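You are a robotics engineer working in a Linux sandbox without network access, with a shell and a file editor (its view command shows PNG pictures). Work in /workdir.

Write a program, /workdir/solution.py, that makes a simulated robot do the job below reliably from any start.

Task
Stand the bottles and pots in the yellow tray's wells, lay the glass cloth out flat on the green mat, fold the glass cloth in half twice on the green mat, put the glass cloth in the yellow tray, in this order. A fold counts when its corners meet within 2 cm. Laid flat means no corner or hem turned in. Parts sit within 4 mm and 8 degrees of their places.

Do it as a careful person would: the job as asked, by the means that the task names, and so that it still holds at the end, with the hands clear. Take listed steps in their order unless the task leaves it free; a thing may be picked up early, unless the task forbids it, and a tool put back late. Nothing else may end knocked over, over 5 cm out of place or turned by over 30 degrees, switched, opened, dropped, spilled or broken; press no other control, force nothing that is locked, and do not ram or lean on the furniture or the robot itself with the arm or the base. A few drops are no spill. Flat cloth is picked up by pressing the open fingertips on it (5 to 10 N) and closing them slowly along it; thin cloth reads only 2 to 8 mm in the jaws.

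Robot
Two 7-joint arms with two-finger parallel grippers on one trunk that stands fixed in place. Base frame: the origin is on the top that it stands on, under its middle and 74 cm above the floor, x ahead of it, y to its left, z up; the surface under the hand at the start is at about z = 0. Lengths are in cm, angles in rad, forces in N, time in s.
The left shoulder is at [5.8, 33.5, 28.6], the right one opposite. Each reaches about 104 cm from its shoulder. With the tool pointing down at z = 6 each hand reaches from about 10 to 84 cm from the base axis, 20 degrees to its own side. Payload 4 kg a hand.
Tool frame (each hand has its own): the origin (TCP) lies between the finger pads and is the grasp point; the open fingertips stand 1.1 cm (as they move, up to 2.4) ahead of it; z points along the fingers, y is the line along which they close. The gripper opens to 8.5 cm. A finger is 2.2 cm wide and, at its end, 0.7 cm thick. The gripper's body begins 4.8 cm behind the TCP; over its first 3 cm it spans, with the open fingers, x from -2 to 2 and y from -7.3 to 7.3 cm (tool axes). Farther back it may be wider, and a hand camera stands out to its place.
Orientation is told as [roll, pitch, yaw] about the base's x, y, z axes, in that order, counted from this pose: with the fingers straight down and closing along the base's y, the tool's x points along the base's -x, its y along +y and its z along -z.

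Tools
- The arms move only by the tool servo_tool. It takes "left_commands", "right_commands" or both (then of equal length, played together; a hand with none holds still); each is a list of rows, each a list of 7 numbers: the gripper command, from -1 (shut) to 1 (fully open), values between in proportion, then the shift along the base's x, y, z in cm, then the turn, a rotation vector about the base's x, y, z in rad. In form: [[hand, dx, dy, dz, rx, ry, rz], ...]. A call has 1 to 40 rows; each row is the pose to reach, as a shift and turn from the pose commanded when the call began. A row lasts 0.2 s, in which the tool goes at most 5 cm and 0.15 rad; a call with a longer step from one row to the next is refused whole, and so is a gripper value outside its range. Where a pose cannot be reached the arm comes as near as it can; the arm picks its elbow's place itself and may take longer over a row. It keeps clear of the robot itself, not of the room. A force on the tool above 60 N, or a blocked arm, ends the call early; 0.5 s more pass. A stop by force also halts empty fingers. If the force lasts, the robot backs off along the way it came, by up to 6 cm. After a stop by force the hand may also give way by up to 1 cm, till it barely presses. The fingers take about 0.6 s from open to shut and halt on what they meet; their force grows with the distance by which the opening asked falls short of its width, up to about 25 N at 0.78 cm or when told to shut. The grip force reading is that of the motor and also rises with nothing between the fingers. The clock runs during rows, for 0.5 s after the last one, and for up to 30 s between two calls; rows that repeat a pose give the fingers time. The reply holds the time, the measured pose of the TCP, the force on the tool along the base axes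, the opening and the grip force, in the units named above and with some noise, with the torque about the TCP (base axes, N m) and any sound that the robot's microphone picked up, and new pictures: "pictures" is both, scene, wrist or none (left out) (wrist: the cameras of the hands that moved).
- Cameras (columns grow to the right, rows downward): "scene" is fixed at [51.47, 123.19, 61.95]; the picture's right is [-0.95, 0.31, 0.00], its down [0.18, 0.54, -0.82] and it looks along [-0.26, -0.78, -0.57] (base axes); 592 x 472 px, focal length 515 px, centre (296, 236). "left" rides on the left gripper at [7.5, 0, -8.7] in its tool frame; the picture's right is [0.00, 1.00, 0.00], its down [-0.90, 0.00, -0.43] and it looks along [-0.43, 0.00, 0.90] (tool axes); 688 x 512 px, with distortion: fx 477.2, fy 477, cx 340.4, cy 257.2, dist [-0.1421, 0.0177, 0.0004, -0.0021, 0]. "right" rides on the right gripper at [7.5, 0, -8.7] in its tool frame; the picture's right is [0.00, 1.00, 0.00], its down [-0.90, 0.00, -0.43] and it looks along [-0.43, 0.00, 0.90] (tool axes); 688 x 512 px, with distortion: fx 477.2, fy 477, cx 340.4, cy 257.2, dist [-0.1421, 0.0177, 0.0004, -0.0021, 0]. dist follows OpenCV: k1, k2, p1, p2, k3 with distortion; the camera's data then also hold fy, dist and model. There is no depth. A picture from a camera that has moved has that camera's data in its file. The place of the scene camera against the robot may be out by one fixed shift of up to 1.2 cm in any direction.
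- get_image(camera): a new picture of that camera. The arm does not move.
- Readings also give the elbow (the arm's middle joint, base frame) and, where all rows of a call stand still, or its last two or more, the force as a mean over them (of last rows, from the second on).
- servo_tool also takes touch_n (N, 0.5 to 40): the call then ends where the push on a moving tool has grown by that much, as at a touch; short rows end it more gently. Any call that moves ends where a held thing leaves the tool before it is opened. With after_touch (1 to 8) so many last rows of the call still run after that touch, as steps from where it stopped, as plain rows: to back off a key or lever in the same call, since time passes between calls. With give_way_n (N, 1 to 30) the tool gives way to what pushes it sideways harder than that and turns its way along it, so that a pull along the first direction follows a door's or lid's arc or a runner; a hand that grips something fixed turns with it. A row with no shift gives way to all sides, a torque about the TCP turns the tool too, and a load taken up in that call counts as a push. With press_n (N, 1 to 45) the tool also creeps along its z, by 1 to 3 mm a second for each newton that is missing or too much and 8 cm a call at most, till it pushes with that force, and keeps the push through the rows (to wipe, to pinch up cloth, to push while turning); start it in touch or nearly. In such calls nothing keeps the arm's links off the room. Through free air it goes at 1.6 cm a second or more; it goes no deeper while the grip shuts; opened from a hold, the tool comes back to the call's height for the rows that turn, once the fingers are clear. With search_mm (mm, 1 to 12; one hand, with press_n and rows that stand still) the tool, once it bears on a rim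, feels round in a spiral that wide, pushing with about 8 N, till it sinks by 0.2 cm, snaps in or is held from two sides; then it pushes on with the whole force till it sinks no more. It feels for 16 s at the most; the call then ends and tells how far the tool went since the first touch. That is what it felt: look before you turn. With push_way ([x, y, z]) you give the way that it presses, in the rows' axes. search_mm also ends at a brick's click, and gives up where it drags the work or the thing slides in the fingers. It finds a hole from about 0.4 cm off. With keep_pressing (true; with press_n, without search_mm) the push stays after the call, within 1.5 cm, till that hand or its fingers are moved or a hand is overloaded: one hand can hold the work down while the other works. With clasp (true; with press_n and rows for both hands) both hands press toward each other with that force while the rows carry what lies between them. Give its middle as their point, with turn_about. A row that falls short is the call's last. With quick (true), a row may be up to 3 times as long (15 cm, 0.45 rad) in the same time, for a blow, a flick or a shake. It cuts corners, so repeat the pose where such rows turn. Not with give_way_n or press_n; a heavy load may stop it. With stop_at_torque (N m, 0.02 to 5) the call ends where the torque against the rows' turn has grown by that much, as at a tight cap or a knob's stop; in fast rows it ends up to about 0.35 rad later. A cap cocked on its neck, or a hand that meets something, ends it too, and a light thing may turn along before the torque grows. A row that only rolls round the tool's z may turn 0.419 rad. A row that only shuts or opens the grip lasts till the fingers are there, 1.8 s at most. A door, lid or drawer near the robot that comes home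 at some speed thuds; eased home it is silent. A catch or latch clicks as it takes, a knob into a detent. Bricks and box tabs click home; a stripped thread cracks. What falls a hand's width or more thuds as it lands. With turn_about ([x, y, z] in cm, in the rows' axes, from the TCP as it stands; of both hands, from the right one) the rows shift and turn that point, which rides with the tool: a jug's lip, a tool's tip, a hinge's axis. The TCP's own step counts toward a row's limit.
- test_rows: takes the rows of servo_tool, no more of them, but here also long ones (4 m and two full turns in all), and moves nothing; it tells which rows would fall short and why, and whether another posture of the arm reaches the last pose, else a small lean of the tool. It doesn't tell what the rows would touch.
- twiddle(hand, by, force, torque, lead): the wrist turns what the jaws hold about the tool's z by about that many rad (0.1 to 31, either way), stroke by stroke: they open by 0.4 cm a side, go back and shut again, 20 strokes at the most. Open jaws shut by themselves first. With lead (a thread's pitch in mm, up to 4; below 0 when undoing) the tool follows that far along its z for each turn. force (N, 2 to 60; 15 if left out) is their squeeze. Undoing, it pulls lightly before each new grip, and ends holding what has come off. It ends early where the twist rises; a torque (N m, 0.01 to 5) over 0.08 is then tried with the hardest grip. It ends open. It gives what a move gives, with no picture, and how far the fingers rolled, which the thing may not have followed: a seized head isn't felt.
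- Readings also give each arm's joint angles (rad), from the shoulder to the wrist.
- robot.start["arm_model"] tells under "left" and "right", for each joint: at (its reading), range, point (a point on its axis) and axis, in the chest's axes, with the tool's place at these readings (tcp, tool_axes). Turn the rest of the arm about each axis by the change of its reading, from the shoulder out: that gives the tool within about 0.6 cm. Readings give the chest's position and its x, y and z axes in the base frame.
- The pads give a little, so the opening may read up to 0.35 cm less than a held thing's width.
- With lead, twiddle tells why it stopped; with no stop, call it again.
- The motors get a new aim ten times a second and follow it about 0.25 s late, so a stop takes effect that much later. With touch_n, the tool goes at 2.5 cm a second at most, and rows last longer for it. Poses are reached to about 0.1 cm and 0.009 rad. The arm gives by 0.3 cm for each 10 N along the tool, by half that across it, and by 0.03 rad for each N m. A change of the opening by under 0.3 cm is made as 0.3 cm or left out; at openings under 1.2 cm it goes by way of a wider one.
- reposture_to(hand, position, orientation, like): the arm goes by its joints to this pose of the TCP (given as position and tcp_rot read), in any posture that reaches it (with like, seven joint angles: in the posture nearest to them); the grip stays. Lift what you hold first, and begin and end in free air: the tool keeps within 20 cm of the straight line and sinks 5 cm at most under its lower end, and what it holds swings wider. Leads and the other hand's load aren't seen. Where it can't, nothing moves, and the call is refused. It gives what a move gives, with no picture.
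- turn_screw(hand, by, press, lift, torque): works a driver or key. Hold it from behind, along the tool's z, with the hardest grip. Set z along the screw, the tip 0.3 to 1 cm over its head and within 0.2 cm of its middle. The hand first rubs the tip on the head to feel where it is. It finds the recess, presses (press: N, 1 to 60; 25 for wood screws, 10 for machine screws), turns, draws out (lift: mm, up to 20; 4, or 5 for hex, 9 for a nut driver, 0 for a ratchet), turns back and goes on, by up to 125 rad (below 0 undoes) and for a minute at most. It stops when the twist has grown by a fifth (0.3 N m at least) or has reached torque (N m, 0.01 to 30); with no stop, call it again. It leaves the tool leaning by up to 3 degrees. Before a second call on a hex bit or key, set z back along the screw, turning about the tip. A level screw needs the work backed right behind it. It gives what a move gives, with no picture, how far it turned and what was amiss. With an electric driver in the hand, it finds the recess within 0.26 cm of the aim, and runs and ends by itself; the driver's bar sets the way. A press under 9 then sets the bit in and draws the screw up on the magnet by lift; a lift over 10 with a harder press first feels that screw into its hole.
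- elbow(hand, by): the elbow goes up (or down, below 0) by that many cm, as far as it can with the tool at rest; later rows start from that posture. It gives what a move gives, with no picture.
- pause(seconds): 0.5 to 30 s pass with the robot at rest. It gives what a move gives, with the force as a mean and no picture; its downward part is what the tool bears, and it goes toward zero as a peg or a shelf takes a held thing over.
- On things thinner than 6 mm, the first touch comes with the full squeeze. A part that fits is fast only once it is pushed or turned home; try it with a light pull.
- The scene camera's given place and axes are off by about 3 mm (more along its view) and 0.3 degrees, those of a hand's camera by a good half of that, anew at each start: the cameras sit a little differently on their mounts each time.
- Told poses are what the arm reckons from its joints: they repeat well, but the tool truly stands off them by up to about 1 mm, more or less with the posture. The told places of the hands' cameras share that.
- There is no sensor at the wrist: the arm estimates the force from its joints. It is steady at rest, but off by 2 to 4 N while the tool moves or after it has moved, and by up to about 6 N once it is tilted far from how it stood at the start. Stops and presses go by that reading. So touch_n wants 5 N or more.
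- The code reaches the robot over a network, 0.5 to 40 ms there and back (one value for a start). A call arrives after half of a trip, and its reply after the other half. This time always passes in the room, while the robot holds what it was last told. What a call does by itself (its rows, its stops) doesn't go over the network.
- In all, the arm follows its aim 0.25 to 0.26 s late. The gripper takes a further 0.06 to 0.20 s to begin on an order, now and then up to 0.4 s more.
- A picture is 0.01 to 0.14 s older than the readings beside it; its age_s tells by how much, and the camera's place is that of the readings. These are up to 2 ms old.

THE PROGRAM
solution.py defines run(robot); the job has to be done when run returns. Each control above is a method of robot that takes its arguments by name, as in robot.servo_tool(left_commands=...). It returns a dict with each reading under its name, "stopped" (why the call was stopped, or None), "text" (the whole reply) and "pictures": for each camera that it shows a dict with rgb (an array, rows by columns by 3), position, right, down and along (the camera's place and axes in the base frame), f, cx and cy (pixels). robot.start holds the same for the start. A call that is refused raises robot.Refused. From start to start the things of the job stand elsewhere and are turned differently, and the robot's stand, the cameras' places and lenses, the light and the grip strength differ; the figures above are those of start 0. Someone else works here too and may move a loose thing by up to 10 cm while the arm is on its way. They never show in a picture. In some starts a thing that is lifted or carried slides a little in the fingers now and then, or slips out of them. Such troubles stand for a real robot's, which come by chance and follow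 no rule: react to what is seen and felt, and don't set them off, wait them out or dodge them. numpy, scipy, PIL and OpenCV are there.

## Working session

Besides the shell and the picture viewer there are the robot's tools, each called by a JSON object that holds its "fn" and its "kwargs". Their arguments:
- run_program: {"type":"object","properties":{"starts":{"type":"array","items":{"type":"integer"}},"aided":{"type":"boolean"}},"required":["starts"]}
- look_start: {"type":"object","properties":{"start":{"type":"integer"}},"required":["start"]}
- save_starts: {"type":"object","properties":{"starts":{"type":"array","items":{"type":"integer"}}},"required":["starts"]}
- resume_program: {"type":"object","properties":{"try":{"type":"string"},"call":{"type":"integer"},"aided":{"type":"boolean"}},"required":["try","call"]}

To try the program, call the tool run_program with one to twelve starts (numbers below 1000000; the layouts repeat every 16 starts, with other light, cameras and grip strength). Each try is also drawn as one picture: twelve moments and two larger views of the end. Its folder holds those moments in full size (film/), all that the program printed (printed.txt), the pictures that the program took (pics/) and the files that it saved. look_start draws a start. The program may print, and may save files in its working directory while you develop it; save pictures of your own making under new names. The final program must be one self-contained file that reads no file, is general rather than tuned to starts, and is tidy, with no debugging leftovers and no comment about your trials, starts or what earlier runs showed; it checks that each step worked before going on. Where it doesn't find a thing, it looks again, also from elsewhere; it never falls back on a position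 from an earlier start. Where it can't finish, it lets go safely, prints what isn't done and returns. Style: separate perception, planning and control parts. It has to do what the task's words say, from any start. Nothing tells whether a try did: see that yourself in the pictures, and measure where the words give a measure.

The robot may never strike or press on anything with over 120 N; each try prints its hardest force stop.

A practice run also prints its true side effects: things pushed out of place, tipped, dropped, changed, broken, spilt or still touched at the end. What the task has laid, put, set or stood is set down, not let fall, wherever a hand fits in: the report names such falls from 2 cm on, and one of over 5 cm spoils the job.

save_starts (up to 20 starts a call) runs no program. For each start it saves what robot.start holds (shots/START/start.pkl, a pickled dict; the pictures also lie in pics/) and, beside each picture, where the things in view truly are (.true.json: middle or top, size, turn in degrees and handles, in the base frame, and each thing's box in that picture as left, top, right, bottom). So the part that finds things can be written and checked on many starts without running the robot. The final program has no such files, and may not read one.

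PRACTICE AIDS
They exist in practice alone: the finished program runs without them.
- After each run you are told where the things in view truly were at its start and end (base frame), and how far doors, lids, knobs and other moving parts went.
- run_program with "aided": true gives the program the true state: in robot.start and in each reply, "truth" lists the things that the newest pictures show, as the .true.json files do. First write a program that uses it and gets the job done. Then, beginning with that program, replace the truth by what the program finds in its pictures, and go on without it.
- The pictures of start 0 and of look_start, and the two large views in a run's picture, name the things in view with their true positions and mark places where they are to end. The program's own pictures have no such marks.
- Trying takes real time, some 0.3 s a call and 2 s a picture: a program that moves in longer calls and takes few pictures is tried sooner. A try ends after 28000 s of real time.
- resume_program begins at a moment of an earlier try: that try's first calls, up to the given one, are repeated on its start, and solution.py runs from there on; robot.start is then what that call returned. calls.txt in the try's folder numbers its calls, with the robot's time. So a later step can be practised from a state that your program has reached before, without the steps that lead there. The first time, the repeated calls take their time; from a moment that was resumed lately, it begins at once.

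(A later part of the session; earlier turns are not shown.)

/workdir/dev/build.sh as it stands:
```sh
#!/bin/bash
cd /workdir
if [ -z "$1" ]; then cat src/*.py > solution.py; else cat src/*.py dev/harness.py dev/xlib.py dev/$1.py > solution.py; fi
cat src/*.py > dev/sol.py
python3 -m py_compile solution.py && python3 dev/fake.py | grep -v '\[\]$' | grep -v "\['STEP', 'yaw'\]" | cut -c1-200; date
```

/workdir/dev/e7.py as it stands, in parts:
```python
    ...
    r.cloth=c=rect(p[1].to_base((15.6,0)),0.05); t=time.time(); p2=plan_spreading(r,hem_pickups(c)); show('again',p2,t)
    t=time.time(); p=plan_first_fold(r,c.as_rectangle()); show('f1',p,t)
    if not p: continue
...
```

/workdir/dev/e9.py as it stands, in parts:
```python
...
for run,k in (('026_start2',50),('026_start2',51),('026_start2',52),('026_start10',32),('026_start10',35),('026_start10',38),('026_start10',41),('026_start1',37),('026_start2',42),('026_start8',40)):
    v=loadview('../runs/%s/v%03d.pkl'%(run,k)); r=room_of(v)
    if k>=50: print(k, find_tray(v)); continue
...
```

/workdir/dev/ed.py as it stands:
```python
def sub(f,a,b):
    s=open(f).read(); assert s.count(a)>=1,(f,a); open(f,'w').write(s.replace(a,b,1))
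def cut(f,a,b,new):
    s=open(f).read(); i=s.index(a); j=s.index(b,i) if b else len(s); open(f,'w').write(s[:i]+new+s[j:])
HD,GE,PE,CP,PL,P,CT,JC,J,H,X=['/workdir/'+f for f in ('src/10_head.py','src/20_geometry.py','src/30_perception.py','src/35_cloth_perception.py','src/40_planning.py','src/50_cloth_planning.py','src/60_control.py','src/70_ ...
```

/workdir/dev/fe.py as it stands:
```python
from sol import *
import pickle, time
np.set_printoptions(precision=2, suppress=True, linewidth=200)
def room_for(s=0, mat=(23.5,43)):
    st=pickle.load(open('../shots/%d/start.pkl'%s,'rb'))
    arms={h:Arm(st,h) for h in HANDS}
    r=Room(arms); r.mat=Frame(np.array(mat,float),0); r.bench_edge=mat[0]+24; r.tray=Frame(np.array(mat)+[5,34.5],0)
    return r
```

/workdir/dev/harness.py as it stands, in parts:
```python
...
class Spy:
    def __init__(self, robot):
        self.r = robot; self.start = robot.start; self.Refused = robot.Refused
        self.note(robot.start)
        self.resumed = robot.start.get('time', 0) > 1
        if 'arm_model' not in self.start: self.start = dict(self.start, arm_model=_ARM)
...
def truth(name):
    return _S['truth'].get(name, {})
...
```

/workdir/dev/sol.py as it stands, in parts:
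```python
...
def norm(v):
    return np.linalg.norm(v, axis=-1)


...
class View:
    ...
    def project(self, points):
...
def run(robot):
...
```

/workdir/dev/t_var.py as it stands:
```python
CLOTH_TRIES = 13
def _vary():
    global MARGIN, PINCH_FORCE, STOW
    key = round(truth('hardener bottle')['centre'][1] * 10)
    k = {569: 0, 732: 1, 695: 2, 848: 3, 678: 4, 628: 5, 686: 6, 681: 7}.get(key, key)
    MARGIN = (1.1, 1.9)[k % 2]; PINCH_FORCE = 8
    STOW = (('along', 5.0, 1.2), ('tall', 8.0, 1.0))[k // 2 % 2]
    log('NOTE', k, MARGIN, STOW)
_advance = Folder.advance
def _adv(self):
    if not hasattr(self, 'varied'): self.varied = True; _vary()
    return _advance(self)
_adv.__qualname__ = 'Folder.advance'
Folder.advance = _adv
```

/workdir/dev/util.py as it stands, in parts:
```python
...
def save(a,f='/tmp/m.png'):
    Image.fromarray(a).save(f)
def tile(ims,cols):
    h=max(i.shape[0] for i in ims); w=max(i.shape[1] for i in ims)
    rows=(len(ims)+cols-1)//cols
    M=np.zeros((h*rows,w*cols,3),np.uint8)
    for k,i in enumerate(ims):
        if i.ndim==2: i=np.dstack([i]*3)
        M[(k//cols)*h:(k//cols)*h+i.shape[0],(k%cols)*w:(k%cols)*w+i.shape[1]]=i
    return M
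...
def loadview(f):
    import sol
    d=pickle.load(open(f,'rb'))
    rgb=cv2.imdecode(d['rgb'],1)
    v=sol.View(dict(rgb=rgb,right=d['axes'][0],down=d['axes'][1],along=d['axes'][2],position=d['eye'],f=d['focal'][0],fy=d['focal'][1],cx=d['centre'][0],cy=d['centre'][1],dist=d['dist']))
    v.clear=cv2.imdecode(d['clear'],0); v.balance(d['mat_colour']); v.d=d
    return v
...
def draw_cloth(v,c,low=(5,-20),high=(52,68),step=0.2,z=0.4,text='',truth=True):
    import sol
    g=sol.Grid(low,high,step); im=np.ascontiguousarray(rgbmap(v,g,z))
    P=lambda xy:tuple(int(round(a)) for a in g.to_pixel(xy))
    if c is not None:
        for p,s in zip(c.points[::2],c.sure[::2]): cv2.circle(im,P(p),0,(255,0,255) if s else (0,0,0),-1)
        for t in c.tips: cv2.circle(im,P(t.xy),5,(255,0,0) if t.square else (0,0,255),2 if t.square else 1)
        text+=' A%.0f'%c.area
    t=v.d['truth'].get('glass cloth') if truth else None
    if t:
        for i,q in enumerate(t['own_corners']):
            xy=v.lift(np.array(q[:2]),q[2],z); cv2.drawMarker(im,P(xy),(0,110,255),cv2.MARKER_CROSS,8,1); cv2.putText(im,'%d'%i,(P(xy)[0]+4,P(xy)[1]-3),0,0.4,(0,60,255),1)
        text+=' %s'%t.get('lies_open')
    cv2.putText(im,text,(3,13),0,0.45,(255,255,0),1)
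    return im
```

```bash
cd /workdir/dev; python3 - <<'E'
from ed import *
sub(H,"        self.resumed =","        _S['key'] = round(truth('hardener bottle').get('centre', [0, 0])[1] * 10)\n        self.resumed =")
sub('t_var.py',"key = round(truth('hardener bottle')['centre'][1] * 10)","key = _S['key']")
E
sed -i 's/as_rectangle()/as_rectangle(r.bench_edge)/g' e7.py; cd ..; dev/build.sh t_var; cd dev; python3 e7.py | cut -c1-190
```

```text
unused: ['do_cloth', 'scene']
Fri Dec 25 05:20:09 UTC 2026
(23.5, 43)
   hem [14.1 41. ] 0.00 {'l': '[19.67 -8.51] c1.84 lean0.00 end[0. 0.]', 'r': '[46.68 -0.8 ] c2.66 lean0.00 end[-0.17  0.17]'} 3.0s
   again [12.6 39. ] 0.00 {'r': '[17.05 27.01] c0.84 lean-0.25 end[-0.17  0.17]', 'l': '[15.71 53.65] c-0.74 lean-0.25 end[-0.17 -0.17]'} 1.1s
   f1 [39.52 39.  ] 3.14 {'l': '[29.03 54.38] c-3.09 lean0.00 end[-0.48  0.  ]', 'r': '[30.37 27.62] c-3.09 lean0.00 end[-0.47  0.28]'} 0.4s
   f2 [34.02 48.  ] -1.57 {'l': '[31.82 38.94] c-1.54 lean0.00 end[ 0.   -0.48]'} 0.1s
   stow [32.1  85.45] -1.57 {'l': '[33.81 50.95] c0.03 lean0.00 end[0. 0.]'} 0.1s
(23.5, 38)
   hem [12.6 36.5] 0.00 {'r': '[ 21.2  -13.68] c1.09 lean-0.25 end[0. 0.]', 'l': '[13.32 11.8 ] c-0.49 lean0.25 end[-0.17 -0.17]'} 3.0s
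   again [12.6 36.5] 0.00 {'r': '[15.55 22.51] c0.84 lean0.00 end[0. 0.]', 'l': '[14.21 49.15] c-0.74 lean-0.25 end[-0.17 -0.17]'} 1.1s
   f1 [39.52 36.5 ] 3.14 {'l': '[27.53 49.88] c-3.09 lean0.00 end[-0.48  0.  ]', 'r': '[28.87 23.12] c-3.09 lean0.00 end[-0.47  0.28]'} 0.4s
   f2 [34.02 43.  ] -1.57 {'l': '[31.82 36.44] c-1.54 lean0.00 end[ 0.   -0.48]'} 0.1s
   stow [32.1  80.45] -1.57 {'l': '[33.81 45.95] c0.03 lean0.00 end[0. 0.]'} 0.1s
(23.5, 33)
   hem [12.6 34. ] 0.00 {'r': '[ 20.5  -18.46] c1.44 lean-0.25 end[0. 0.]', 'l': '[13.32  6.8 ] c-0.49 lean0.00 end[-0.17 -0.17]'} 2.3s
   again [12.6 34. ] 0.00 {'r': '[15.55 20.01] c0.84 lean0.00 end[0. 0.]', 'l': '[14.21 46.65] c-0.74 lean-0.45 end[-0.17 -0.17]'} 0.8s
   f1 [39.52 34.  ] 3.14 {'l': '[27.53 47.38] c-3.09 lean0.00 end[-0.48 -0.  ]', 'r': '[28.87 20.62] c-3.09 lean0.00 end[-0.47  0.28]'} 0.4s
   f2 [34.02 38.  ] -1.57 {'l': '[31.82 33.94] c-1.54 lean0.00 end[ 0.   -0.48]'} 0.1s
   stow [32.1  75.45] -1.57 {'l': '[33.81 40.95] c0.03 lean0.00 end[0. 0.]'} 0.1s
(18.5, 38)
   hem [11.52 36.5 ] 0.00 {'r': '[ 21.2  -13.68] c1.09 lean-0.25 end[0. 0.]', 'l': '[13.32 11.8 ] c-0.49 lean0.25 end[-0.17 -0.17]'} 2.9s
   again [11.52 36.5 ] 0.00 {'r': '[14.46 22.51] c0.84 lean0.00 end[0. 0.]', 'l': '[13.13 49.15] c-0.74 lean-0.25 end[-0.17 -0.17]'} 1.1s
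   f1 [35.8 36.5] 3.14 {'l': '[26.45 49.88] c-3.09 lean0.00 end[-0.48 -0.  ]', 'r': '[27.79 23.12] c-3.09 lean0.00 end[-0.47  0.28]'} 0.4s
   f2 [29.8 43. ] -1.57 {'l': '[28.1  36.44] c-1.54 lean-0.25 end[ 0.   -0.48]'} 0.1s
   stow [27.1  80.45] -1.57 {'l': '[29.6  45.95] c0.03 lean0.00 end[0. 0.]'} 0.1s
```

{"fn": "run_program", "kwargs": {"starts": [0,1,2,4,6,8,10,15], "aided": true}}

```text
start 0: the program ran to its end; ended at 803 s after 377 calls; force stops 0; side effects: none; picture: runs/027_start0/film.png
truly, at the start (base frame, cm): resin bottle middle [4.3, 13.6, 4.1], turned 131.0 degrees; hardener bottle middle [0.7, 56.9, 3.3], turned 13.0 degrees; pigment pot middle [11.6, 15.8, 2.1], turned -127.0 degrees; gel coat pot middle [5.5, 73.2, 2.4], turned -13.0 degrees; glass cloth middle [31.0, 5.8, 2.0], its own corners [[25.6, 0.7, 0.9], [28.2, 13.8, 0.1], [24.0, 10.5, 3.4], [41.3, -0.9, 0.1]], 27% lying open; green mat top [23.5, 43.0, 0.3], turned -90.0 degrees; yellow tray top [32.1, 77.5, 0.4], turned -90.0 degrees; yellow tray middle [28.5, 77.5, 1.2], turned 90.0 degrees; shackle pack middle [28.5, -15.0, 0.8], turned 5.0 degrees
truly, at the end (base frame, cm): resin bottle middle [17.9, 69.8, 4.5], turned -167.0 degrees; hardener bottle middle [17.8, 74.6, 3.7], turned 74.0 degrees; pigment pot middle [17.8, 79.1, 2.5], turned 23.0 degrees; gel coat pot middle [17.7, 85.0, 2.8], turned -28.0 degrees; glass cloth middle [29.0, 14.6, 0.8], its own corners [[35.2, 10.9, 0.1], [31.9, -0.6, 0.1], [32.9, 0.3, 0.6], [31.2, 28.1, 0.4]], 38% lying open; green mat top [23.5, 43.0, 0.3], turned -90.0 degrees; yellow tray top [32.1, 77.8, 0.4], turned -89.0 degrees; shackle pack middle [28.5, -15.0, 0.8], turned 5.0 degrees; brown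 mailer right inner wall middle [32.0, -26.6, 0.2], turned to 0.0 degrees (shut 90.0, open 0.0); brown mailer front wall middle [40.5, -46.0, 0.2], turned to 0.0 degrees (shut 90.0, open 0.0); brown mailer middle [32.0, -46.0, 0.2], turned 90.0 degrees; brown mailer right wall top middle [32.0, -30.0, 0.2], turned to 0.0 degrees (shut 90.0, open 0.0); brown mailer right front ear middle [40.4, -34.6, 0.2], turned to -0.0 degrees (shut 90.0, open 0.0); brown mailer left front ear middle [40.4, -57.4, 0.2], turned to -0.0 degrees (shut 90.0, open 0.0); brown mailer right outer wall middle [32.0, -33.5, 0.2], turned to -0.0 degrees (shut 90.0, open 0.0); brown mailer back wall middle [23.4, -46.0, 0.2], turned to -0.0 degrees (shut 90.0, open 0.0)
truly, parts that move: brown mailer right front ear turns from 90 (shut) to 0 (open) degrees: -0 at the start, -0 to -0 on the way, -0 at the end; brown mailer right inner wall turns from 90 (shut) to 0 (open) degrees: 0 at the start, 0 to 0 on the way, 0 at the end; brown mailer right wall top turns from 90 (shut) to 0 (open) degrees: 0 at the start, 0 to 0 on the way, 0 at the end; brown mailer right outer wall turns from 90 (shut) to 0 (open) degrees: -0 at the start, -0 to -0 on the way, -0 at the end; brown mailer right back ear turns from 90 (shut) to 0 (open) degrees: 0 at the start, 0 to 0 on the way, 0 at the end; brown mailer back wall turns from 90 (shut) to 0 (open) degrees: -0 at the start, -0 to -0 on the way, -0 at the end; brown mailer lid turns from 90 (shut) to 0 (open) degrees: -0 at the start, -0 to -0 on the way, -0 at the end; brown mailer right lid wing turns from 90 (shut) to 0 (open) degrees: 0 at the start, 0 to 0 on the way, 0 at the end

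start 1: the program ran to its end; ended at 834 s after 398 calls; force stops 0; side effects: none; picture: runs/027_start1/film.png
truly, at the start (base frame, cm): resin bottle middle [14.8, 6.8, 4.1], turned -178.0 degrees; hardener bottle middle [5.7, 73.2, 3.3], turned -74.0 degrees; pigment pot middle [15.4, 0.3, 2.1], turned -79.0 degrees; gel coat pot middle [3.6, 65.6, 2.4], turned -173.0 degrees; glass cloth middle [33.6, 1.9, 2.0], its own corners [[30.5, -3.0, 1.8], [30.4, 8.2, 1.0], [27.1, 5.4, 2.8], [44.3, -7.6, 0.2]], 25% lying open; green mat top [23.5, 38.0, 0.3], turned -90.0 degrees; yellow tray top [32.1, 72.5, 0.4], turned -90.0 degrees; yellow tray middle [28.5, 72.5, 1.2], turned 90.0 degrees; shackle pack middle [28.5, -20.0, 0.8], turned 5.0 degrees
truly, at the end (base frame, cm): resin bottle middle [17.4, 64.2, 4.5], turned -16.0 degrees; hardener bottle middle [17.6, 69.2, 3.7], turned -89.0 degrees; pigment pot middle [17.6, 73.6, 2.5], turned 63.0 degrees; gel coat pot middle [17.7, 79.5, 2.8], turned 171.0 degrees; glass cloth middle [32.1, 69.0, 1.9], its own corners [[34.0, 54.5, 0.8], [37.1, 56.9, 1.2], [36.3, 68.2, 1.7], [24.3, 64.5, 0.5]], 32% lying open; green mat top [23.5, 38.0, 0.3], turned -90.0 degrees; yellow tray top [31.9, 71.9, 0.4], turned -91.0 degrees; yellow tray middle [28.3, 72.0, 1.2], turned 89.0 degrees; brown mailer right front ear middle [40.4, -39.6, 0.2], turned to -0.0 degrees (shut 90.0, open 0.0); brown mailer front wall middle [40.5, -51.0, 0.2], turned to 0.0 degrees (shut 90.0, open 0.0); brown mailer middle [32.0, -51.0, 0.2], turned 90.0 degrees; brown mailer right outer wall middle [32.0, -38.5, 0.2], turned to -0.0 degrees (shut 90.0, open 0.0); brown mailer right wall top middle [32.0, -35.0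, 0.2], turned to 0.0 degrees (shut 90.0, open 0.0); brown mailer right inner wall middle [32.0, -31.6, 0.2], turned to 0.0 degrees (shut 90.0, open 0.0); brown mailer right back ear middle [23.6, -39.6, 0.2], turned to 0.0 degrees (shut 90.0, open 0.0); brown mailer back wall middle [23.4, -51.0, 0.2], turned to -0.0 degrees (shut 90.0, open 0.0)
truly, parts that move: brown mailer right outer wall turns from 90 (shut) to 0 (open) degrees: -0 at the start, -0 to -0 on the way, -0 at the end; brown mailer right wall top turns from 90 (shut) to 0 (open) degrees: 0 at the start, 0 to 0 on the way, 0 at the end; brown mailer right inner wall turns from 90 (shut) to 0 (open) degrees: 0 at the start, 0 to 0 on the way, 0 at the end; brown mailer right back ear turns from 90 (shut) to 0 (open) degrees: 0 at the start, 0 to 0 on the way, 0 at the end; brown mailer right lid wing turns from 90 (shut) to 0 (open) degrees: 0 at the start, 0 to 0 on the way, 0 at the end; brown mailer lid turns from 90 (shut) to 0 (open) degrees: -0 at the start, -0 to -0 on the way, -0 at the end; brown mailer tuck flap turns from 90 (shut) to 0 (open) degrees: -0 at the start, -0 to -0 on the way, -0 at the end; brown mailer back wall turns from 90 (shut) to 0 (open) degrees: -0 at the start, -0 to -0 on the way, -0 at the end

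start 2: the program ran to its end; ended at 771 s after 368 calls; force stops 0; side effects: none; picture: runs/027_start2/film.png
truly, at the start (base frame, cm): resin bottle middle [13.8, 9.3, 4.1], turned -88.0 degrees; hardener bottle middle [3.1, 69.5, 3.3], turned -111.0 degrees; pigment pot middle [7.8, 8.1, 2.1], turned -157.0 degrees; gel coat pot middle [1.6, 77.3, 2.4], turned -120.0 degrees; glass cloth middle [27.0, 3.9, 1.7], its own corners [[19.3, 1.9, 2.7], [23.3, 13.7, 0.3], [24.7, 9.7, 1.8], [35.5, -8.6, 0.1]], 29% lying open; green mat top [23.5, 43.0, 0.3], turned -90.0 degrees; yellow tray top [32.1, 77.5, 0.4], turned -90.0 degrees; shackle pack middle [28.5, -15.0, 0.8], turned 5.0 degrees; brown mailer right inner wall middle [32.0, -26.6, 0.2], turned to 0.0 degrees (shut 90.0, open 0.0); yellow tray middle [28.5, 77.5, 1.2], turned 90.0 degrees; brown mailer right wall top middle [32.0, -30.0, 0.2], turned to 0.0 degrees (shut 90.0, open 0.0)
truly, at the end (base frame, cm): resin bottle middle [18.2, 69.6, 4.5], turned 2.0 degrees; hardener bottle middle [18.2, 74.5, 3.7], turned -127.0 degrees; pigment pot middle [18.3, 78.9, 2.5], turned -82.0 degrees; gel coat pot middle [18.3, 84.8, 2.8], turned -136.0 degrees; glass cloth middle [27.5, 37.8, 0.5], its own corners [[11.8, 52.6, 0.4], [40.7, 53.3, 1.8], [43.4, 22.5, 0.4], [12.4, 22.4, 0.4]], 98% lying open; green mat top [23.5, 43.0, 0.3], turned -90.0 degrees; yellow tray top [32.6, 77.3, 0.4], turned -90.0 degrees; yellow tray middle [29.0, 77.3, 1.2], turned 90.0 degrees; repair kit leaflet middle [-11.2, 49.7, 13.3], turned 93.0 degrees; shackle pack middle [28.5, -15.0, 0.8], turned 5.0 degrees
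truly, parts that move: brown mailer right inner wall turns from 90 (shut) to 0 (open) degrees: 0 at the start, 0 to 0 on the way, 0 at the end; brown mailer right wall top turns from 90 (shut) to 0 (open) degrees: 0 at the start, 0 to 0 on the way, 0 at the end; brown mailer right front ear turns from 90 (shut) to 0 (open) degrees: -0 at the start, -0 to -0 on the way, -0 at the end; brown mailer right outer wall turns from 90 (shut) to 0 (open) degrees: -0 at the start, -0 to -0 on the way, -0 at the end; brown mailer front wall turns from 90 (shut) to 0 (open) degrees: 0 at the start, 0 to 0 on the way, 0 at the end; brown mailer right back ear turns from 90 (shut) to 0 (open) degrees: 0 at the start, 0 to 0 on the way, 0 at the end; brown mailer back wall turns from 90 (shut) to 0 (open) degrees: -0 at the start, -0 to -0 on the way, -0 at the end; brown mailer left front ear turns from 90 (shut) to 0 (open) degrees: -0 at the start, -0 to -0 on the way, -0 at the end

start 4: the program ran to its end; ended at 818 s after 388 calls; force stops 0; side effects: none; picture: runs/027_start4/film.png
truly, at the start (base frame, cm): resin bottle middle [20.3, 8.0, 4.1], turned -17.0 degrees; hardener bottle middle [9.9, 84.8, 3.3], turned 24.0 degrees; pigment pot middle [14.9, 17.2, 2.1], turned -111.0 degrees; gel coat pot middle [1.2, 88.1, 2.4], turned 87.0 degrees; glass cloth middle [31.0, 4.6, 1.5], its own corners [[25.4, -1.8, 1.3], [23.1, 9.2, 0.1], [27.2, 10.6, 0.8], [48.0, -1.9, 0.0]], 41% lying open; green mat top [23.5, 43.0, 0.3], turned -90.0 degrees; yellow tray top [32.1, 77.5, 0.4], turned -90.0 degrees; shackle pack middle [28.5, -15.0, 0.8], turned 5.0 degrees; yellow tray middle [28.5, 77.5, 1.2], turned 90.0 degrees; brown mailer right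 inner wall middle [32.0, -26.6, 0.2], turned to 0.0 degrees (shut 90.0, open 0.0)
truly, at the end (base frame, cm): resin bottle middle [18.2, 69.7, 4.5], turned 118.0 degrees; hardener bottle middle [18.3, 74.6, 3.7], turned 68.0 degrees; pigment pot middle [18.3, 79.1, 2.5], turned 23.0 degrees; gel coat pot middle [18.4, 84.9, 2.8], turned 71.0 degrees; glass cloth middle [23.1, 11.7, 0.5], its own corners [[21.9, -10.0, 0.1], [37.0, 14.2, 0.1], [17.1, 31.4, 1.7], [29.9, 8.9, 0.3]], 51% lying open; green mat top [23.5, 43.0, 0.3], turned -90.0 degrees; yellow tray top [32.6, 77.4, 0.4], turned -91.0 degrees; shackle pack middle [28.5, -15.0, 0.8], turned 5.0 degrees; brown mailer right inner wall middle [32.0, -26.6, 0.2], turned to 0.0 degrees (shut 90.0, open 0.0); brown mailer right back ear middle [23.6, -34.6, 0.2], turned to 0.0 degrees (shut 90.0, open 0.0); brown mailer right lid wing middle [15.0, -35.5, 0.2], turned to 0.0 degrees (shut 90.0, open 0.0); brown mailer right outer wall middle [32.0, -33.5, 0.2], turned to -0.0 degrees (shut 90.0, open 0.0); brown mailer right front ear middle [40.4, -34.6, 0.2], turned to -0.0 degrees (shut 90.0, open 0.0); repair kit leaflet middle [-10.5, 49.5, 13.3], turned 88.0 degrees; brown mailer back wall middle [23.4, -46.0, 0.2], turned to -0.0 degrees (shut 90.0, open 0.0); brown mailer lid middle [15.0, -46.0, 0.2], turned to -0.0 degrees (shut 90.0, open 0.0)
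truly, parts that move: brown mailer right inner wall turns from 90 (shut) to 0 (open) degrees: 0 at the start, 0 to 0 on the way, 0 at the end; brown mailer right front ear turns from 90 (shut) to 0 (open) degrees: -0 at the start, -0 to -0 on the way, -0 at the end; brown mailer right outer wall turns from 90 (shut) to 0 (open) degrees: -0 at the start, -0 to -0 on the way, -0 at the end; brown mailer front wall turns from 90 (shut) to 0 (open) degrees: 0 at the start, 0 to 0 on the way, 0 at the end; brown mailer right back ear turns from 90 (shut) to 0 (open) degrees: 0 at the start, 0 to 0 on the way, 0 at the end; brown mailer back wall turns from 90 (shut) to 0 (open) degrees: -0 at the start, -0 to -0 on the way, -0 at the end; brown mailer left front ear turns from 90 (shut) to 0 (open) degrees: -0 at the start, -0 to -0 on the way, -0 at the end; brown mailer left outer wall turns from 90 (shut) to 0 (open) degrees: -0 at the start, -0 to -0 on the way, -0 at the end

start 6: the program ran to its end; ended at 772 s after 373 calls; force stops 1, the hardest at 60 N; side effects: none; picture: runs/027_start6/film.png
truly, at the start (base frame, cm): resin bottle middle [7.4, 14.0, 4.1], turned 112.0 degrees; hardener bottle middle [6.4, 67.8, 3.3], turned 112.0 degrees; pigment pot middle [17.8, 3.7, 2.1], turned 85.0 degrees; gel coat pot middle [1.9, 78.7, 2.4], turned -9.0 degrees; glass cloth middle [33.0, 5.2, 1.7], its own corners [[26.0, 0.7, 1.6], [27.7, 9.6, 0.1], [26.6, 16.2, 1.0], [47.1, -1.3, 0.1]], 34% lying open; green mat top [23.5, 43.0, 0.3], turned -90.0 degrees; yellow tray top [32.1, 77.5, 0.4], turned -90.0 degrees; shackle pack middle [28.5, -15.0, 0.8], turned 5.0 degrees; brown mailer right inner wall middle [32.0, -26.6, 0.2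], turned to 0.0 degrees (shut 90.0, open 0.0)
truly, at the end (base frame, cm): resin bottle middle [17.7, 69.6, 4.5], turned -98.0 degrees; hardener bottle middle [17.7, 74.5, 3.7], turned 97.0 degrees; pigment pot middle [17.6, 79.0, 2.5], turned -125.0 degrees; gel coat pot middle [17.7, 84.9, 2.8], turned -24.0 degrees; glass cloth middle [33.3, 24.0, 0.7], its own corners [[30.8, 17.3, 0.1], [43.1, 26.0, 1.3], [35.8, 6.3, 0.1], [15.6, 23.2, 0.4]], 58% lying open; green mat top [23.5, 43.0, 0.3], turned -90.0 degrees; yellow tray top [32.1, 77.5, 0.4], turned -90.0 degrees; repair kit leaflet middle [-12.1, 47.9, 13.3], turned 87.0 degrees; shackle pack middle [28.5, -15.0, 0.8], turned 5.0 degrees
truly, parts that move: brown mailer right inner wall turns from 90 (shut) to 0 (open) degrees: 0 at the start, 0 to 0 on the way, 0 at the end; brown mailer right front ear turns from 90 (shut) to 0 (open) degrees: -0 at the start, -0 to -0 on the way, -0 at the end; brown mailer right outer wall turns from 90 (shut) to 0 (open) degrees: -0 at the start, -0 to -0 on the way, -0 at the end; brown mailer front wall turns from 90 (shut) to 0 (open) degrees: 0 at the start, 0 to 0 on the way, 0 at the end; brown mailer right back ear turns from 90 (shut) to 0 (open) degrees: 0 at the start, 0 to 0 on the way, 0 at the end; brown mailer right lid wing turns from 90 (shut) to 0 (open) degrees: 0 at the start, 0 to 0 on the way, 0 at the end; brown mailer lid turns from 90 (shut) to 0 (open) degrees: -0 at the start, -0 to -0 on the way, -0 at the end; brown mailer right wall top turns from 90 (shut) to 0 (open) degrees: 0 at the start, 0 to 0 on the way, 0 at the end

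start 8: the program ran to its end; ended at 753 s after 349 calls; force stops 0; side effects: none; picture: runs/027_start8/film.png
truly, at the start (base frame, cm): resin bottle middle [11.9, 6.4, 4.1], turned -32.0 degrees; hardener bottle middle [2.3, 62.8, 3.3], turned 168.0 degrees; pigment pot middle [11.1, -7.1, 2.1], turned -35.0 degrees; gel coat pot middle [3.3, 73.3, 2.4], turned 174.0 degrees; glass cloth middle [31.3, -8.6, 2.0], its own corners [[29.1, -13.3, 0.4], [26.6, -1.1, 0.1], [24.0, -1.6, 2.0], [42.7, -14.5, 0.1]], 25% lying open; green mat top [23.5, 33.0, 0.3], turned -90.0 degrees; yellow tray top [32.1, 67.5, 0.4], turned -90.0 degrees; yellow tray middle [28.5, 67.5, 1.2], turned 90.0 degrees; shackle pack middle [28.5, -25.0, 0.8], turned 5.0 degrees
truly, at the end (base frame, cm): resin bottle middle [18.0, 59.3, 4.5], turned 133.0 degrees; hardener bottle middle [18.0, 64.3, 3.7], turned 153.0 degrees; pigment pot middle [17.9, 68.7, 2.5], turned 114.0 degrees; gel coat pot middle [17.9, 74.6, 2.8], turned 159.0 degrees; glass cloth middle [31.1, 66.9, 1.5], its own corners [[23.0, 60.6, 1.8], [29.5, 64.4, 1.0], [22.4, 60.7, 1.0], [27.1, 60.7, 0.6]], 25% lying open; green mat top [23.5, 33.0, 0.3], turned -90.0 degrees; yellow tray top [32.3, 67.3, 0.4], turned -89.0 degrees; brown mailer right front ear middle [40.4, -44.6, 0.2], turned to -0.0 degrees (shut 90.0, open 0.0); brown mailer right outer wall middle [32.0, -43.5, 0.2], turned to -0.0 degrees (shut 90.0, open 0.0); brown mailer right wall top middle [32.0, -40.0, 0.2], turned to 0.0 degrees (shut 90.0, open 0.0); brown mailer right inner wall middle [32.0, -36.6, 0.2], turned to 0.0 degrees (shut 90.0, open 0.0); brown mailer front wall middle [40.5, -56.0, 0.2], turned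 to 0.0 degrees (shut 90.0, open 0.0); brown mailer middle [32.0, -56.0, 0.2], turned 90.0 degrees; brown mailer right back ear middle [23.6, -44.6, 0.2], turned to 0.0 degrees (shut 90.0, open 0.0); brown mailer back wall middle [23.4, -56.0, 0.2], turned to -0.0 degrees (shut 90.0, open 0.0); shackle pack middle [28.5, -25.0, 0.8], turned 5.0 degrees
truly, parts that move: brown mailer right front ear turns from 90 (shut) to 0 (open) degrees: -0 at the start, -0 to -0 on the way, -0 at the end; brown mailer right outer wall turns from 90 (shut) to 0 (open) degrees: -0 at the start, -0 to -0 on the way, -0 at the end; brown mailer right wall top turns from 90 (shut) to 0 (open) degrees: 0 at the start, 0 to 0 on the way, 0 at the end; brown mailer right inner wall turns from 90 (shut) to 0 (open) degrees: 0 at the start, 0 to 0 on the way, 0 at the end; brown mailer front wall turns from 90 (shut) to 0 (open) degrees: 0 at the start, 0 to 0 on the way, 0 at the end; brown mailer right back ear turns from 90 (shut) to 0 (open) degrees: 0 at the start, 0 to 0 on the way, 0 at the end; brown mailer back wall turns from 90 (shut) to 0 (open) degrees: -0 at the start, -0 to -0 on the way, -0 at the end; brown mailer right lid wing turns from 90 (shut) to 0 (open) degrees: 0 at the start, 0 to 0 on the way, 0 at the end

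start 10: the program ran to its end; ended at 960 s after 436 calls; force stops 0; side effects: none; picture: runs/027_start10/film.png
truly, at the start (base frame, cm): resin bottle middle [5.9, 11.5, 4.1], turned -166.0 degrees; hardener bottle middle [2.1, 68.6, 3.3], turned -91.0 degrees; pigment pot middle [8.2, -1.4, 2.1], turned -117.0 degrees; gel coat pot middle [0.6, 76.5, 2.4], turned 42.0 degrees; glass cloth middle [26.4, 0.5, 2.3], its own corners [[24.6, -4.8, 0.5], [25.6, 6.6, 0.1], [19.8, 4.3, 3.9], [36.8, -10.2, 0.1]], 24% lying open; green mat top [18.5, 38.0, 0.3], turned -90.0 degrees; yellow tray top [27.1, 72.5, 0.4], turned -90.0 degrees; shackle pack middle [23.5, -20.0, 0.8], turned 5.0 degrees
truly, at the end (base frame, cm): resin bottle middle [12.8, 64.9, 4.5], turned -94.0 degrees; hardener bottle middle [12.7, 69.8, 3.7], turned -106.0 degrees; pigment pot middle [12.8, 74.3, 2.5], turned -27.0 degrees; gel coat pot middle [12.8, 80.2, 2.8], turned 10.0 degrees; glass cloth middle [18.6, 6.4, 0.6], its own corners [[11.8, 23.7, 0.4], [34.7, 9.7, 0.1], [19.2, -12.8, 0.2], [26.5, 5.6, 0.1]], 57% lying open; green mat top [18.5, 38.0, 0.3], turned -90.0 degrees; yellow tray top [27.2, 72.6, 0.4], turned -90.0 degrees; shackle pack middle [23.5, -20.0, 0.8], turned 5.0 degrees; brown mailer right inner wall middle [27.0, -31.6, 0.2], turned to 0.0 degrees (shut 90.0, open 0.0); brown mailer right wall top middle [27.0, -35.0, 0.2], turned to 0.0 degrees (shut 90.0, open 0.0); brown mailer right back ear middle [18.6, -39.6, 0.2], turned to 0.0 degrees (shut 90.0, open 0.0); brown mailer right outer wall middle [27.0, -38.5, 0.2], turned to -0.0 degrees (shut 90.0, open 0.0); repair kit leaflet middle [-16.0, 43.6, 13.3], turned 86.0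 degrees; brown mailer right front ear middle [35.4, -39.6, 0.2], turned to -0.0 degrees (shut 90.0, open 0.0); brown mailer back wall middle [18.4, -51.0, 0.2], turned to -0.0 degrees (shut 90.0, open 0.0)
truly, parts that move: brown mailer right inner wall turns from 90 (shut) to 0 (open) degrees: 0 at the start, 0 to 0 on the way, 0 at the end; brown mailer right lid wing turns from 90 (shut) to 0 (open) degrees: 0 at the start, 0 to 0 on the way, 0 at the end; brown mailer lid turns from 90 (shut) to 0 (open) degrees: -0 at the start, -0 to -0 on the way, -0 at the end; brown mailer left lid wing turns from 90 (shut) to 0 (open) degrees: 0 at the start, 0 to 0 on the way, 0 at the end; brown mailer right outer wall turns from 90 (shut) to 0 (open) degrees: -0 at the start, -0 to -0 on the way, -0 at the end; brown mailer right wall top turns from 90 (shut) to 0 (open) degrees: 0 at the start, 0 to 0 on the way, 0 at the end; brown mailer right back ear turns from 90 (shut) to 0 (open) degrees: 0 at the start, 0 to 0 on the way, 0 at the end; brown mailer right front ear turns from 90 (shut) to 0 (open) degrees: -0 at the start, -0 to -0 on the way, -0 at the end

start 15: the program ran to its end; ended at 805 s after 391 calls; force stops 0; side effects: none; picture: runs/027_start15/film.png
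truly, at the start (base frame, cm): resin bottle middle [18.2, 7.1, 4.1], turned 148.0 degrees; hardener bottle middle [9.0, 68.1, 3.3], turned -128.0 degrees; pigment pot middle [1.6, 20.5, 2.1], turned -29.0 degrees; gel coat pot middle [0.6, 81.5, 2.4], turned -64.0 degrees; glass cloth middle [32.5, 8.6, 1.7], its own corners [[25.0, 3.6, 0.3], [28.4, 15.6, 0.1], [25.8, 19.6, 1.8], [45.9, 2.6, 0.2]], 33% lying open; green mat top [23.5, 43.0, 0.3], turned -90.0 degrees; yellow tray top [32.1, 77.5, 0.4], turned -90.0 degrees; shackle pack middle [28.5, -15.0, 0.8], turned 5.0 degrees; yellow tray middle [28.5, 77.5, 1.2], turned 90.0 degrees; brown mailer right inner wall middle [32.0, -26.6, 0.2], turned to 0.0 degrees (shut 90.0, open 0.0)
truly, at the end (base frame, cm): resin bottle middle [17.8, 69.5, 4.5], turned -72.0 degrees; hardener bottle middle [17.8, 74.5, 3.7], turned -113.0 degrees; pigment pot middle [17.8, 78.9, 2.5], turned 136.0 degrees; gel coat pot middle [17.7, 84.8, 2.8], turned -75.0 degrees; glass cloth middle [27.2, 38.4, 0.5], its own corners [[11.9, 21.9, 0.5], [42.7, 24.2, 1.9], [42.6, 54.5, 0.9], [12.0, 52.8, 0.4]], 98% lying open; green mat top [23.5, 43.0, 0.3], turned -90.0 degrees; yellow tray top [32.1, 77.4, 0.4], turned -90.0 degrees; brown mailer front wall middle [40.5, -46.0, 0.2], turned to 0.0 degrees (shut 90.0, open 0.0); brown mailer middle [32.0, -46.0, 0.2], turned 90.0 degrees; brown mailer right front ear middle [40.4, -34.6, 0.2], turned to -0.0 degrees (shut 90.0, open 0.0); brown mailer left front ear middle [40.4, -57.4, 0.2], turned to -0.0 degrees (shut 90.0, open 0.0); brown mailer right outer wall middle [32.0, -33.5, 0.2], turned to -0.0 degrees (shut 90.0, open 0.0); brown mailer back wall middle [23.4,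 -46.0, 0.2], turned to -0.0 degrees (shut 90.0, open 0.0); brown mailer left outer wall middle [32.0, -58.5, 0.2], turned to -0.0 degrees (shut 90.0, open 0.0); brown mailer right wall top middle [32.0, -30.0, 0.2], turned to 0.0 degrees (shut 90.0, open 0.0); brown mailer right back ear middle [23.6, -34.6, 0.2], turned to 0.0 degrees (shut 90.0, open 0.0)
truly, parts that move: brown mailer right inner wall turns from 90 (shut) to 0 (open) degrees: 0 at the start, 0 to 0 on the way, 0 at the end; brown mailer right front ear turns from 90 (shut) to 0 (open) degrees: -0 at the start, -0 to -0 on the way, -0 at the end; brown mailer right outer wall turns from 90 (shut) to 0 (open) degrees: -0 at the start, -0 to -0 on the way, -0 at the end; brown mailer front wall turns from 90 (shut) to 0 (open) degrees: 0 at the start, 0 to 0 on the way, 0 at the end; brown mailer right lid wing turns from 90 (shut) to 0 (open) degrees: 0 at the start, 0 to 0 on the way, 0 at the end; brown mailer left front ear turns from 90 (shut) to 0 (open) degrees: -0 at the start, -0 to -0 on the way, -0 at the end; brown mailer left outer wall turns from 90 (shut) to 0 (open) degrees: -0 at the start, -0 to -0 on the way, -0 at the end; brown mailer left wall top turns from 90 (shut) to 0 (open) degrees: 0 at the start, 0 to 0 on the way, 0 at the end
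```

```bash
cd /workdir; python3 dev/lg.py '027*' -t | cut -c1-230
```

```text
027_start0 !the resin bottle is no longer where it stood; lookin |begun 126 224/214| NOTE 0 1.1 ('along', 5.0, 1.2) 
  v27 A264 c0 0.27 tip l [0.73] 
  v29 A534 c0 0.53 ends lr [0.53,0.32] 
  v32 A662 c1 0.68 (h) hem lr [0.21,0.28] 
  v35 A953 c2 31.0x31.2 m2.3 b3.2/0.1/1.0/0.1 0.96 F0 iron-r[16.01 26.36] 
  v37 A967 c2 31.2x31.3 m1.5 b2.2/0.2/0.9/0.3 0.97 F0 (h) (h) (h) hem lr [0.21,0.28] 
  v41 A962 c2 0.95 (h) (h) (h) (h) hem lr [0.45,0.28] 
  v44 A951 c2 0.95 hem lr [0.21,0.24] 
  v47 A982 c3 31.2x31.7 m0.8 b1.3/0.3/1.1/-0.2 0.98 F0 iron-r[17.31 27.7 ] 
  v49 A984 c4 31.2x31.6 m0.7 b0.5/0.3/0.9/-0.2 0.98 F0 iron-l[38.72 48.86] 
  v51 A984 c4 31.3x31.6 m0.5 b0.6/0.3/0.6/-0.2 0.98 F0 crease lr [0.21,0.21] 
  v54 A504 c3 15.8x32.1 m0.6 b0.8/0.5/0.2/0.0 0.49 F1<0.9,1.8> crease l [0.49] 
  v56 A263 c3 16.3x16.3 m0.8 b1.1/0.5/0.2/0.4 0.27 F2<3.0> packet l [0.8] 
  v59 A273 c2 0.29 (h) (h) (p) (p) (t) tip l [0.28] NOTE not done: spreading, folding and stowing the cloth [377 803/1408]
027_start1 STOP((left hand): held thing left tool; commanded pose is now mea) !a hand did not get there (stopped in row 36 (left ha STOP((left hand): it sank and bears again, or is held from two si) |begun 130 230/252| NOTE 1 1.9 
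  v27 A249 c1 0.25 (p) tip l [0.23] 
  v29 A482 c3 0.49 (h) hem lr [0.35,0.23] 
  v32 A794 c2 0.8 hem lr [0.08,0.2] !the cloth is not in the fingers 
  v35 A784 c2 0.79 hem lr [0.16,0.23] STOP((left hand): held thing left tool; commanded pose is now mea) 
  v38 A958 c3 31.1x31.3 m0.3 b0.2/0.3/0.1/0.2 0.98 F0 (h) hem lr [0.2,0.16] STOP((left hand): held thing left tool; commanded pose is now mea) 
  v41 A495 c0 0.51 ends lr [0.27,0.35] 
  v44 A951 c2 0.95 hem lr [0.23,0.08] !the cloth is not in the fingers 
  v47 A943 c1 0.95 hem lr [0.23,0.2] 
  v50 A983 c3 31.4x31.6 m0.9 b0.4/1.1/0.1/1.3 0.97 F0 iron-l[38.84 23.75] 
  v52 A987 c3 31.4x31.6 m0.9 b0.4/0.8/0.2/1.3 0.97 F0 iron-l[17.37 48.28] 
  v55 A977 c3 31.6x31.6 m0.4 b0.6/0.5/0.2/0.1 0.99 F0 crease lr [0.2,0.31] 
  v58 A502 c4 15.8x31.8 m0.3 b0.5/0.4/0.1/0.4 0.49 F1<0.4,1.0> crease l [0.39] 
  v60 A261 c4 16.2x16.2 m0.5 b0.5/0.6/0.2/0.1 0.26 F2<1.6> packet l [0.62] NOTE not done: spreading, folding and stowing the cloth [398 834/1514]
027_start2 |begun 121 231/253| NOTE 2 1.1 ('tall', 8.0, 1.0) 
  v25 A321 c0 0.29 tip l [0.84] 
  v27 A581 c1 0.58 (p) (p) (e) ends lr [0.15,0.55] 
  v30 A676 c2 0.67 (h) (h) (h) hem lr [0.76,0.25] 
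  v33 A932 c1 29.5x31.0 m1.2 b0.5/-0.1/1.1/0.1 0.97 hem lr [0.15,0.21] 
  v36 A972 c3 31.2x31.5 m1.7 b1.0/0.2/2.4/0.4 0.96 F0 iron-r[16.61 27.19] 
  v38 A972 c3 31.4x31.3 m1.6 b0.8/0.3/2.2/0.4 0.97 F0 iron-l[38.69 47.25] 
  v40 A986 c3 31.6x31.4 m1.4 b0.4/0.3/1.9/0.3 0.98 F0 (h) hem lr [0.25,0.21] 
  v43 A983 c1 31.6x31.6 m1.5 b1.7/0.3/2.2/0.7 0.99 F0 iron-r[17.18 27.35] 
  v45 A983 c2 31.5x31.5 m1.4 b0.9/0.3/1.9/0.7 0.99 F0 iron-l[38.88 49.82] 
  v47 A989 c2 31.4x31.5 m1.3 b0.7/0.2/1.8/0.7 0.99 F0 hem lr [0.29,0.21] 
  v50 A968 c1 31.3x31.4 m2.1 b2.9/0.2/1.9/1.1 0.97 F0 iron-r[17.27 26.18] 
  v52 A988 c2 31.4x31.6 m1.4 b0.6/0.4/1.8/0.9 0.98 F0 iron-l[38.25 50.22] 
  v54 A967 c1 30.7x31.3 m1.2 b0.7/0.2/1.3/0.8 0.98 F0 hem lr [0.29,0.15] NOTE not done: spreading, folding and stowing the cloth [368 771/1268]
027_start4 |begun 111 191/202| NOTE 3 1.9 ('tall', 8.0, 1.0) 
  v24 A409 c1 0.41 tip l [0.16] 
  v26 A343 c0 0.35 ends lr !the cloth is no longer where it lay 
  v28 A342 c1 0.35 ends lr [0.2,0.16] 
  v31 A415 c1 0.45 tip l [0.2] 
  v33 A449 c0 0.46 ends lr [0.6,0.68] 
  v36 A490 c2 0.51 (h) (h) hem lr [0.2,0.2] 
  v39 A688 c1 0.68 (h) (h) (p) (e) (e) (e) (t) tip l [0.2] 
  v41 A399 c1 0.41 (h) hem lr [0.52,0.64] STOP((left hand): held thing left tool; commanded pose is now mea) !the cloth slid out of the fingers 
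  v44 A415 c1 0.42 ends lr [0.64,0.28] 
  v47 A422 c0 29.8x13.8 m2.0 b1.3/-0.4/2.2/0.7 0.44 tip l [0.24] 
  v49 A420 c0 0.43 ends lr [0.2,0.28] 
  v52 A473 c2 0.49 ends lr [0.36,0.56] 
  v55 A473 c1 0.48 (e) ends lr [0.16,0.32] NOTE not done: spreading, folding and stowing the cloth [388 818/1583]
027_start6 |begun 113 198/215| NOTE 4 1.1 ('along', 5.0, 1.2) 
  v24 A330 c0 0.34 tip l [0.0] !the cloth is not in the fingers 
  v26 A343 c1 0.35 tip l [0.2] 
  v28 A397 c1 0.41 (p) (p) (e) ends lr [0.16,0.32] !the cloth slid out of the fingers 
  v31 A394 c1 0.42 ends lr STOP(left hand out of reach, approached as far as arm can: row 10) [0.76,0.8] STOP((right hand): force on tool passed its limit at 60 N (readin) !the cloth slid out of the fingers 
  v34 A417 c3 0.44 ends lr [0.08,0.24] !the cloth is not in the fingers 
  v37 A411 c1 0.43 (e) (e) (e) tip l [0.28] 
  v39 A406 c1 0.41 (p) ends lr [0.24,0.2] 
  v42 A641 c2 0.65 hem lr [0.2,0.24] 
  v45 A974 c4 31.1x31.4 m1.0 b1.2/0.3/0.3/0.0 0.98 F0 iron-r[15.73 27.61] STOP(right hand out of reach, approached as far as arm can: row 4) 
  v47 A987 c4 31.3x31.6 m0.3 b0.3/0.2/0.3/0.2 0.99 F0 crease lr [0.2,0.2] 
  v50 A500 c4 15.8x31.9 m0.6 b0.7/0.5/0.3/0.3 0.49 F1<0.2,0.7> crease l [0.4] 
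  v52 A263 c2 16.5x16.3 m1.8 b0.8/2.2/0.9/0.2 0.27 (p) (p) (p) (p) tip l [0.16] 
  v54 A525 c1 0.53 ends lr [0.2,0.4] NOTE not done: spreading, folding and stowing the cloth [373 772/1375]
027_start8 |begun 113 199/200| NOTE 5 1.9 ('along', 5.0, 1.2) 
  v24 A255 c1 0.25 tip r [0.19] 
  v26 A395 c2 0.4 ends lr [0.31,0.43] 
  v29 A468 c1 0.49 (p) (p) ends lr [0.09,0.09] STOP((left hand): held thing left tool; commanded pose is now mea) !the cloth slid out of the fingers 
  v32 A514 c1 0.53 (p) (p) (e) ends lr [0.25,0.19] 
  v35 A868 c1 0.88 (h) hem lr [0.19,0.4] 
  v38 A927 c2 0.93 hem lr [0.25,0.19] 
  v41 A962 c3 30.9x31.4 m1.0 b0.9/1.4/0.0/0.7 0.96 F0 iron-r[16.27 23.39] 
  v43 A979 c3 31.3x31.5 m1.1 b-0.2/1.5/0.0/0.9 0.99 F0 iron-l[38.39 22.67] 
  v45 A990 c4 31.4x31.6 m0.6 b-0.1/0.5/0.0/0.7 0.99 F0 crease lr [0.19,0.19] 
  v48 A503 c3 15.8x32.0 m0.4 b0.6/0.1/0.1/0.5 0.49 F1<1.2,4.6> crease l [0.4] 
  v50 A273 c3 16.6x16.6 m0.9 b1.0/0.3/1.1/0.6 0.27 F2<6.1> packet l [0.25] 
  v53 A233 c4 15.4x15.2 m0.5 b0.4/0.4/0.7/0.6 0.25 F2<8.0> NOTE done [349 753/1327]
027_start10 !the gel coat pot is no longer where it stood; lookin |begun 127 220/211| NOTE 6 1.1 ('tall', 8.0, 1.0) 
  v27 A235 c1 0.24 tip r [0.19] STOP(right hand out of reach, approached as far as arm can: row 2) STOP(right hand out of reach, approached as far as arm can: row 1) 
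  v29 A565 c2 0.58 (p) (p) ends lr [0.26,0.26] 
  v32 A627 c2 0.63 (h) (h) hem lr [0.26,0.29] 
  v35 A815 c2 26.6x30.9 m1.4 b1.2/-0.4/1.9/1.2 0.82 hem lr [0.16,0.26] STOP((right hand): held thing left tool; commanded pose is now me) 
  v38 A593 c1 26.1x26.5 m1.6 b0.1/0.1/0.9/-0.4 0.64 hem lr [0.26,0.38] 
  v42 A702 c0 27.4x26.0 m1.8 b2.4/2.2/1.3/1.0 0.7 (e) ends lr [0.19,0.26] 
  v46 A518 c0 0.54 tip r [0.29] STOP(right hand out of reach, approached as far as arm can: row 1) STOP(right hand out of reach, approached as far as arm can: row 1) 
  v48 A439 c0 0.45 ends lr [0.26,0.51] 
  v51 A556 c0 0.56 (e) (e) (e) tip r [0.26] 
  v53 A278 c0 0.29 ends lr [0.32,0.7] 
  v56 A353 c1 0.37 ends lr REF !the right arm found no way 
  v57 A355 c1 0.37 tip r [0.32] STOP(right hand out of reach, approached as far as arm can: row 1) STOP(right hand out of reach, approached as far as arm can: row 1) 
  v59 A479 c1 0.49 (p) (e) ends lr [0.32,0.19] NOTE not done: spreading, folding and stowing the cloth [435 960/1647]
027_start15 |begun 112 201/218| NOTE 7 1.9 ('tall', 8.0, 1.0) 
  v24 A328 c2 0.33 (p) (e) (e) (e) tip l [0.23] 
  v26 A311 c3 0.32 hem lr [0.21,0.28] 
  v29 A644 c2 0.64 hem lr [0.28,0.28] 
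  v32 A687 c3 21.9x31.7 m1.2 b1.3/0.3/0.4/1.1 0.68 (h) (h) hem lr [0.21,0.32] 
  v35 A700 c2 0.69 (h) (h) hem lr [0.0,0.23] !the cloth is not in the fingers 
  v38 A688 c2 0.69 (h) (h) hem lr [0.21,0.0] !the cloth is not in the fingers 
  v41 A680 c2 0.68 tip r [0.0] !the cloth is not in the fingers 
  v43 A677 c2 0.68 (h) (h) hem lr [0.12,0.21] STOP((right hand): held thing left tool; commanded pose is now me) !the cloth slid out of the fingers 
  v46 A688 c2 21.9x31.2 m2.5 b2.1/0.3/0.3/0.4 0.69 (h) (h) hem lr [0.21,0.23] 
  v49 A939 c2 0.95 hem lr [0.23,0.21] 
  v52 A959 c3 30.9x31.3 m1.5 b0.6/2.1/0.0/0.6 0.96 F0 iron-l[38.73 28.19] 
  v54 A960 c2 30.3x31.3 m0.7 b0.5/0.8/0.1/0.4 0.97 hem lr [0.23,0.23] 
  v57 A981 c2 31.2x31.7 m1.3 b-0.2/1.9/0.0/1.4 0.97 F0 iron-l[39.16 27.12] NOTE not done: spreading, folding and stowing the cloth [391 805/1399]
```

```bash
cd /workdir/dev; cat > pc.py <<'E'
"""pc.py cols size run k[:corner]... : raw crops round a true corner (nearest to the picture's middle if none is given)"""
from util import *
from fe import *
import sys
ims=[]; S=int(sys.argv[2])
for a in sys.argv[3:]:
    if 'start' in a: run=a; continue
    k,_,i=a.partition(':'); v=loadview('../runs/%s/v%03d.pkl'%(run,int(k))); C=np.array(v.d['truth']['glass cloth']['own_corners']); P=v.project(C)
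    i=int(i) if i else np.argmin(norm(P-[344,300])); r=int(6*477/norm(C[i]-v.eye)); c=P[i].astype(int)
    im=v.rgb.astype(np.float32); im=np.clip(255*(im/255)**2.2*1.05,0,255).astype(np.uint8)
    im=cv2.resize(np.pad(im,((400,400),(400,400),(0,0)))[c[1]+400-r:c[1]+400+r,c[0]+400-r:c[0]+400+r],(S,S),interpolation=cv2.INTER_CUBIC)
    for j,p in enumerate(P): cv2.drawMarker(im,tuple(int(x) for x in (p-c+r)*S/2/r),(255,0,0),cv2.MARKER_CROSS,6,1)
    cv2.putText(im,'%s v%s c%d z%.1f'%(run.split('start')[-1],k,i,C[i,2]),(3,13),0,0.45,(255,0,0),1); ims.append(im)
save(tile(ims,int(sys.argv[1])))
E
python3 pc.py 5 270 027_start2 37 39 44 46 51 53 027_start15 53 58 027_start0 36 48 50 027_start8 42 44 027_start1 51 54
```

```text
(no output)
```

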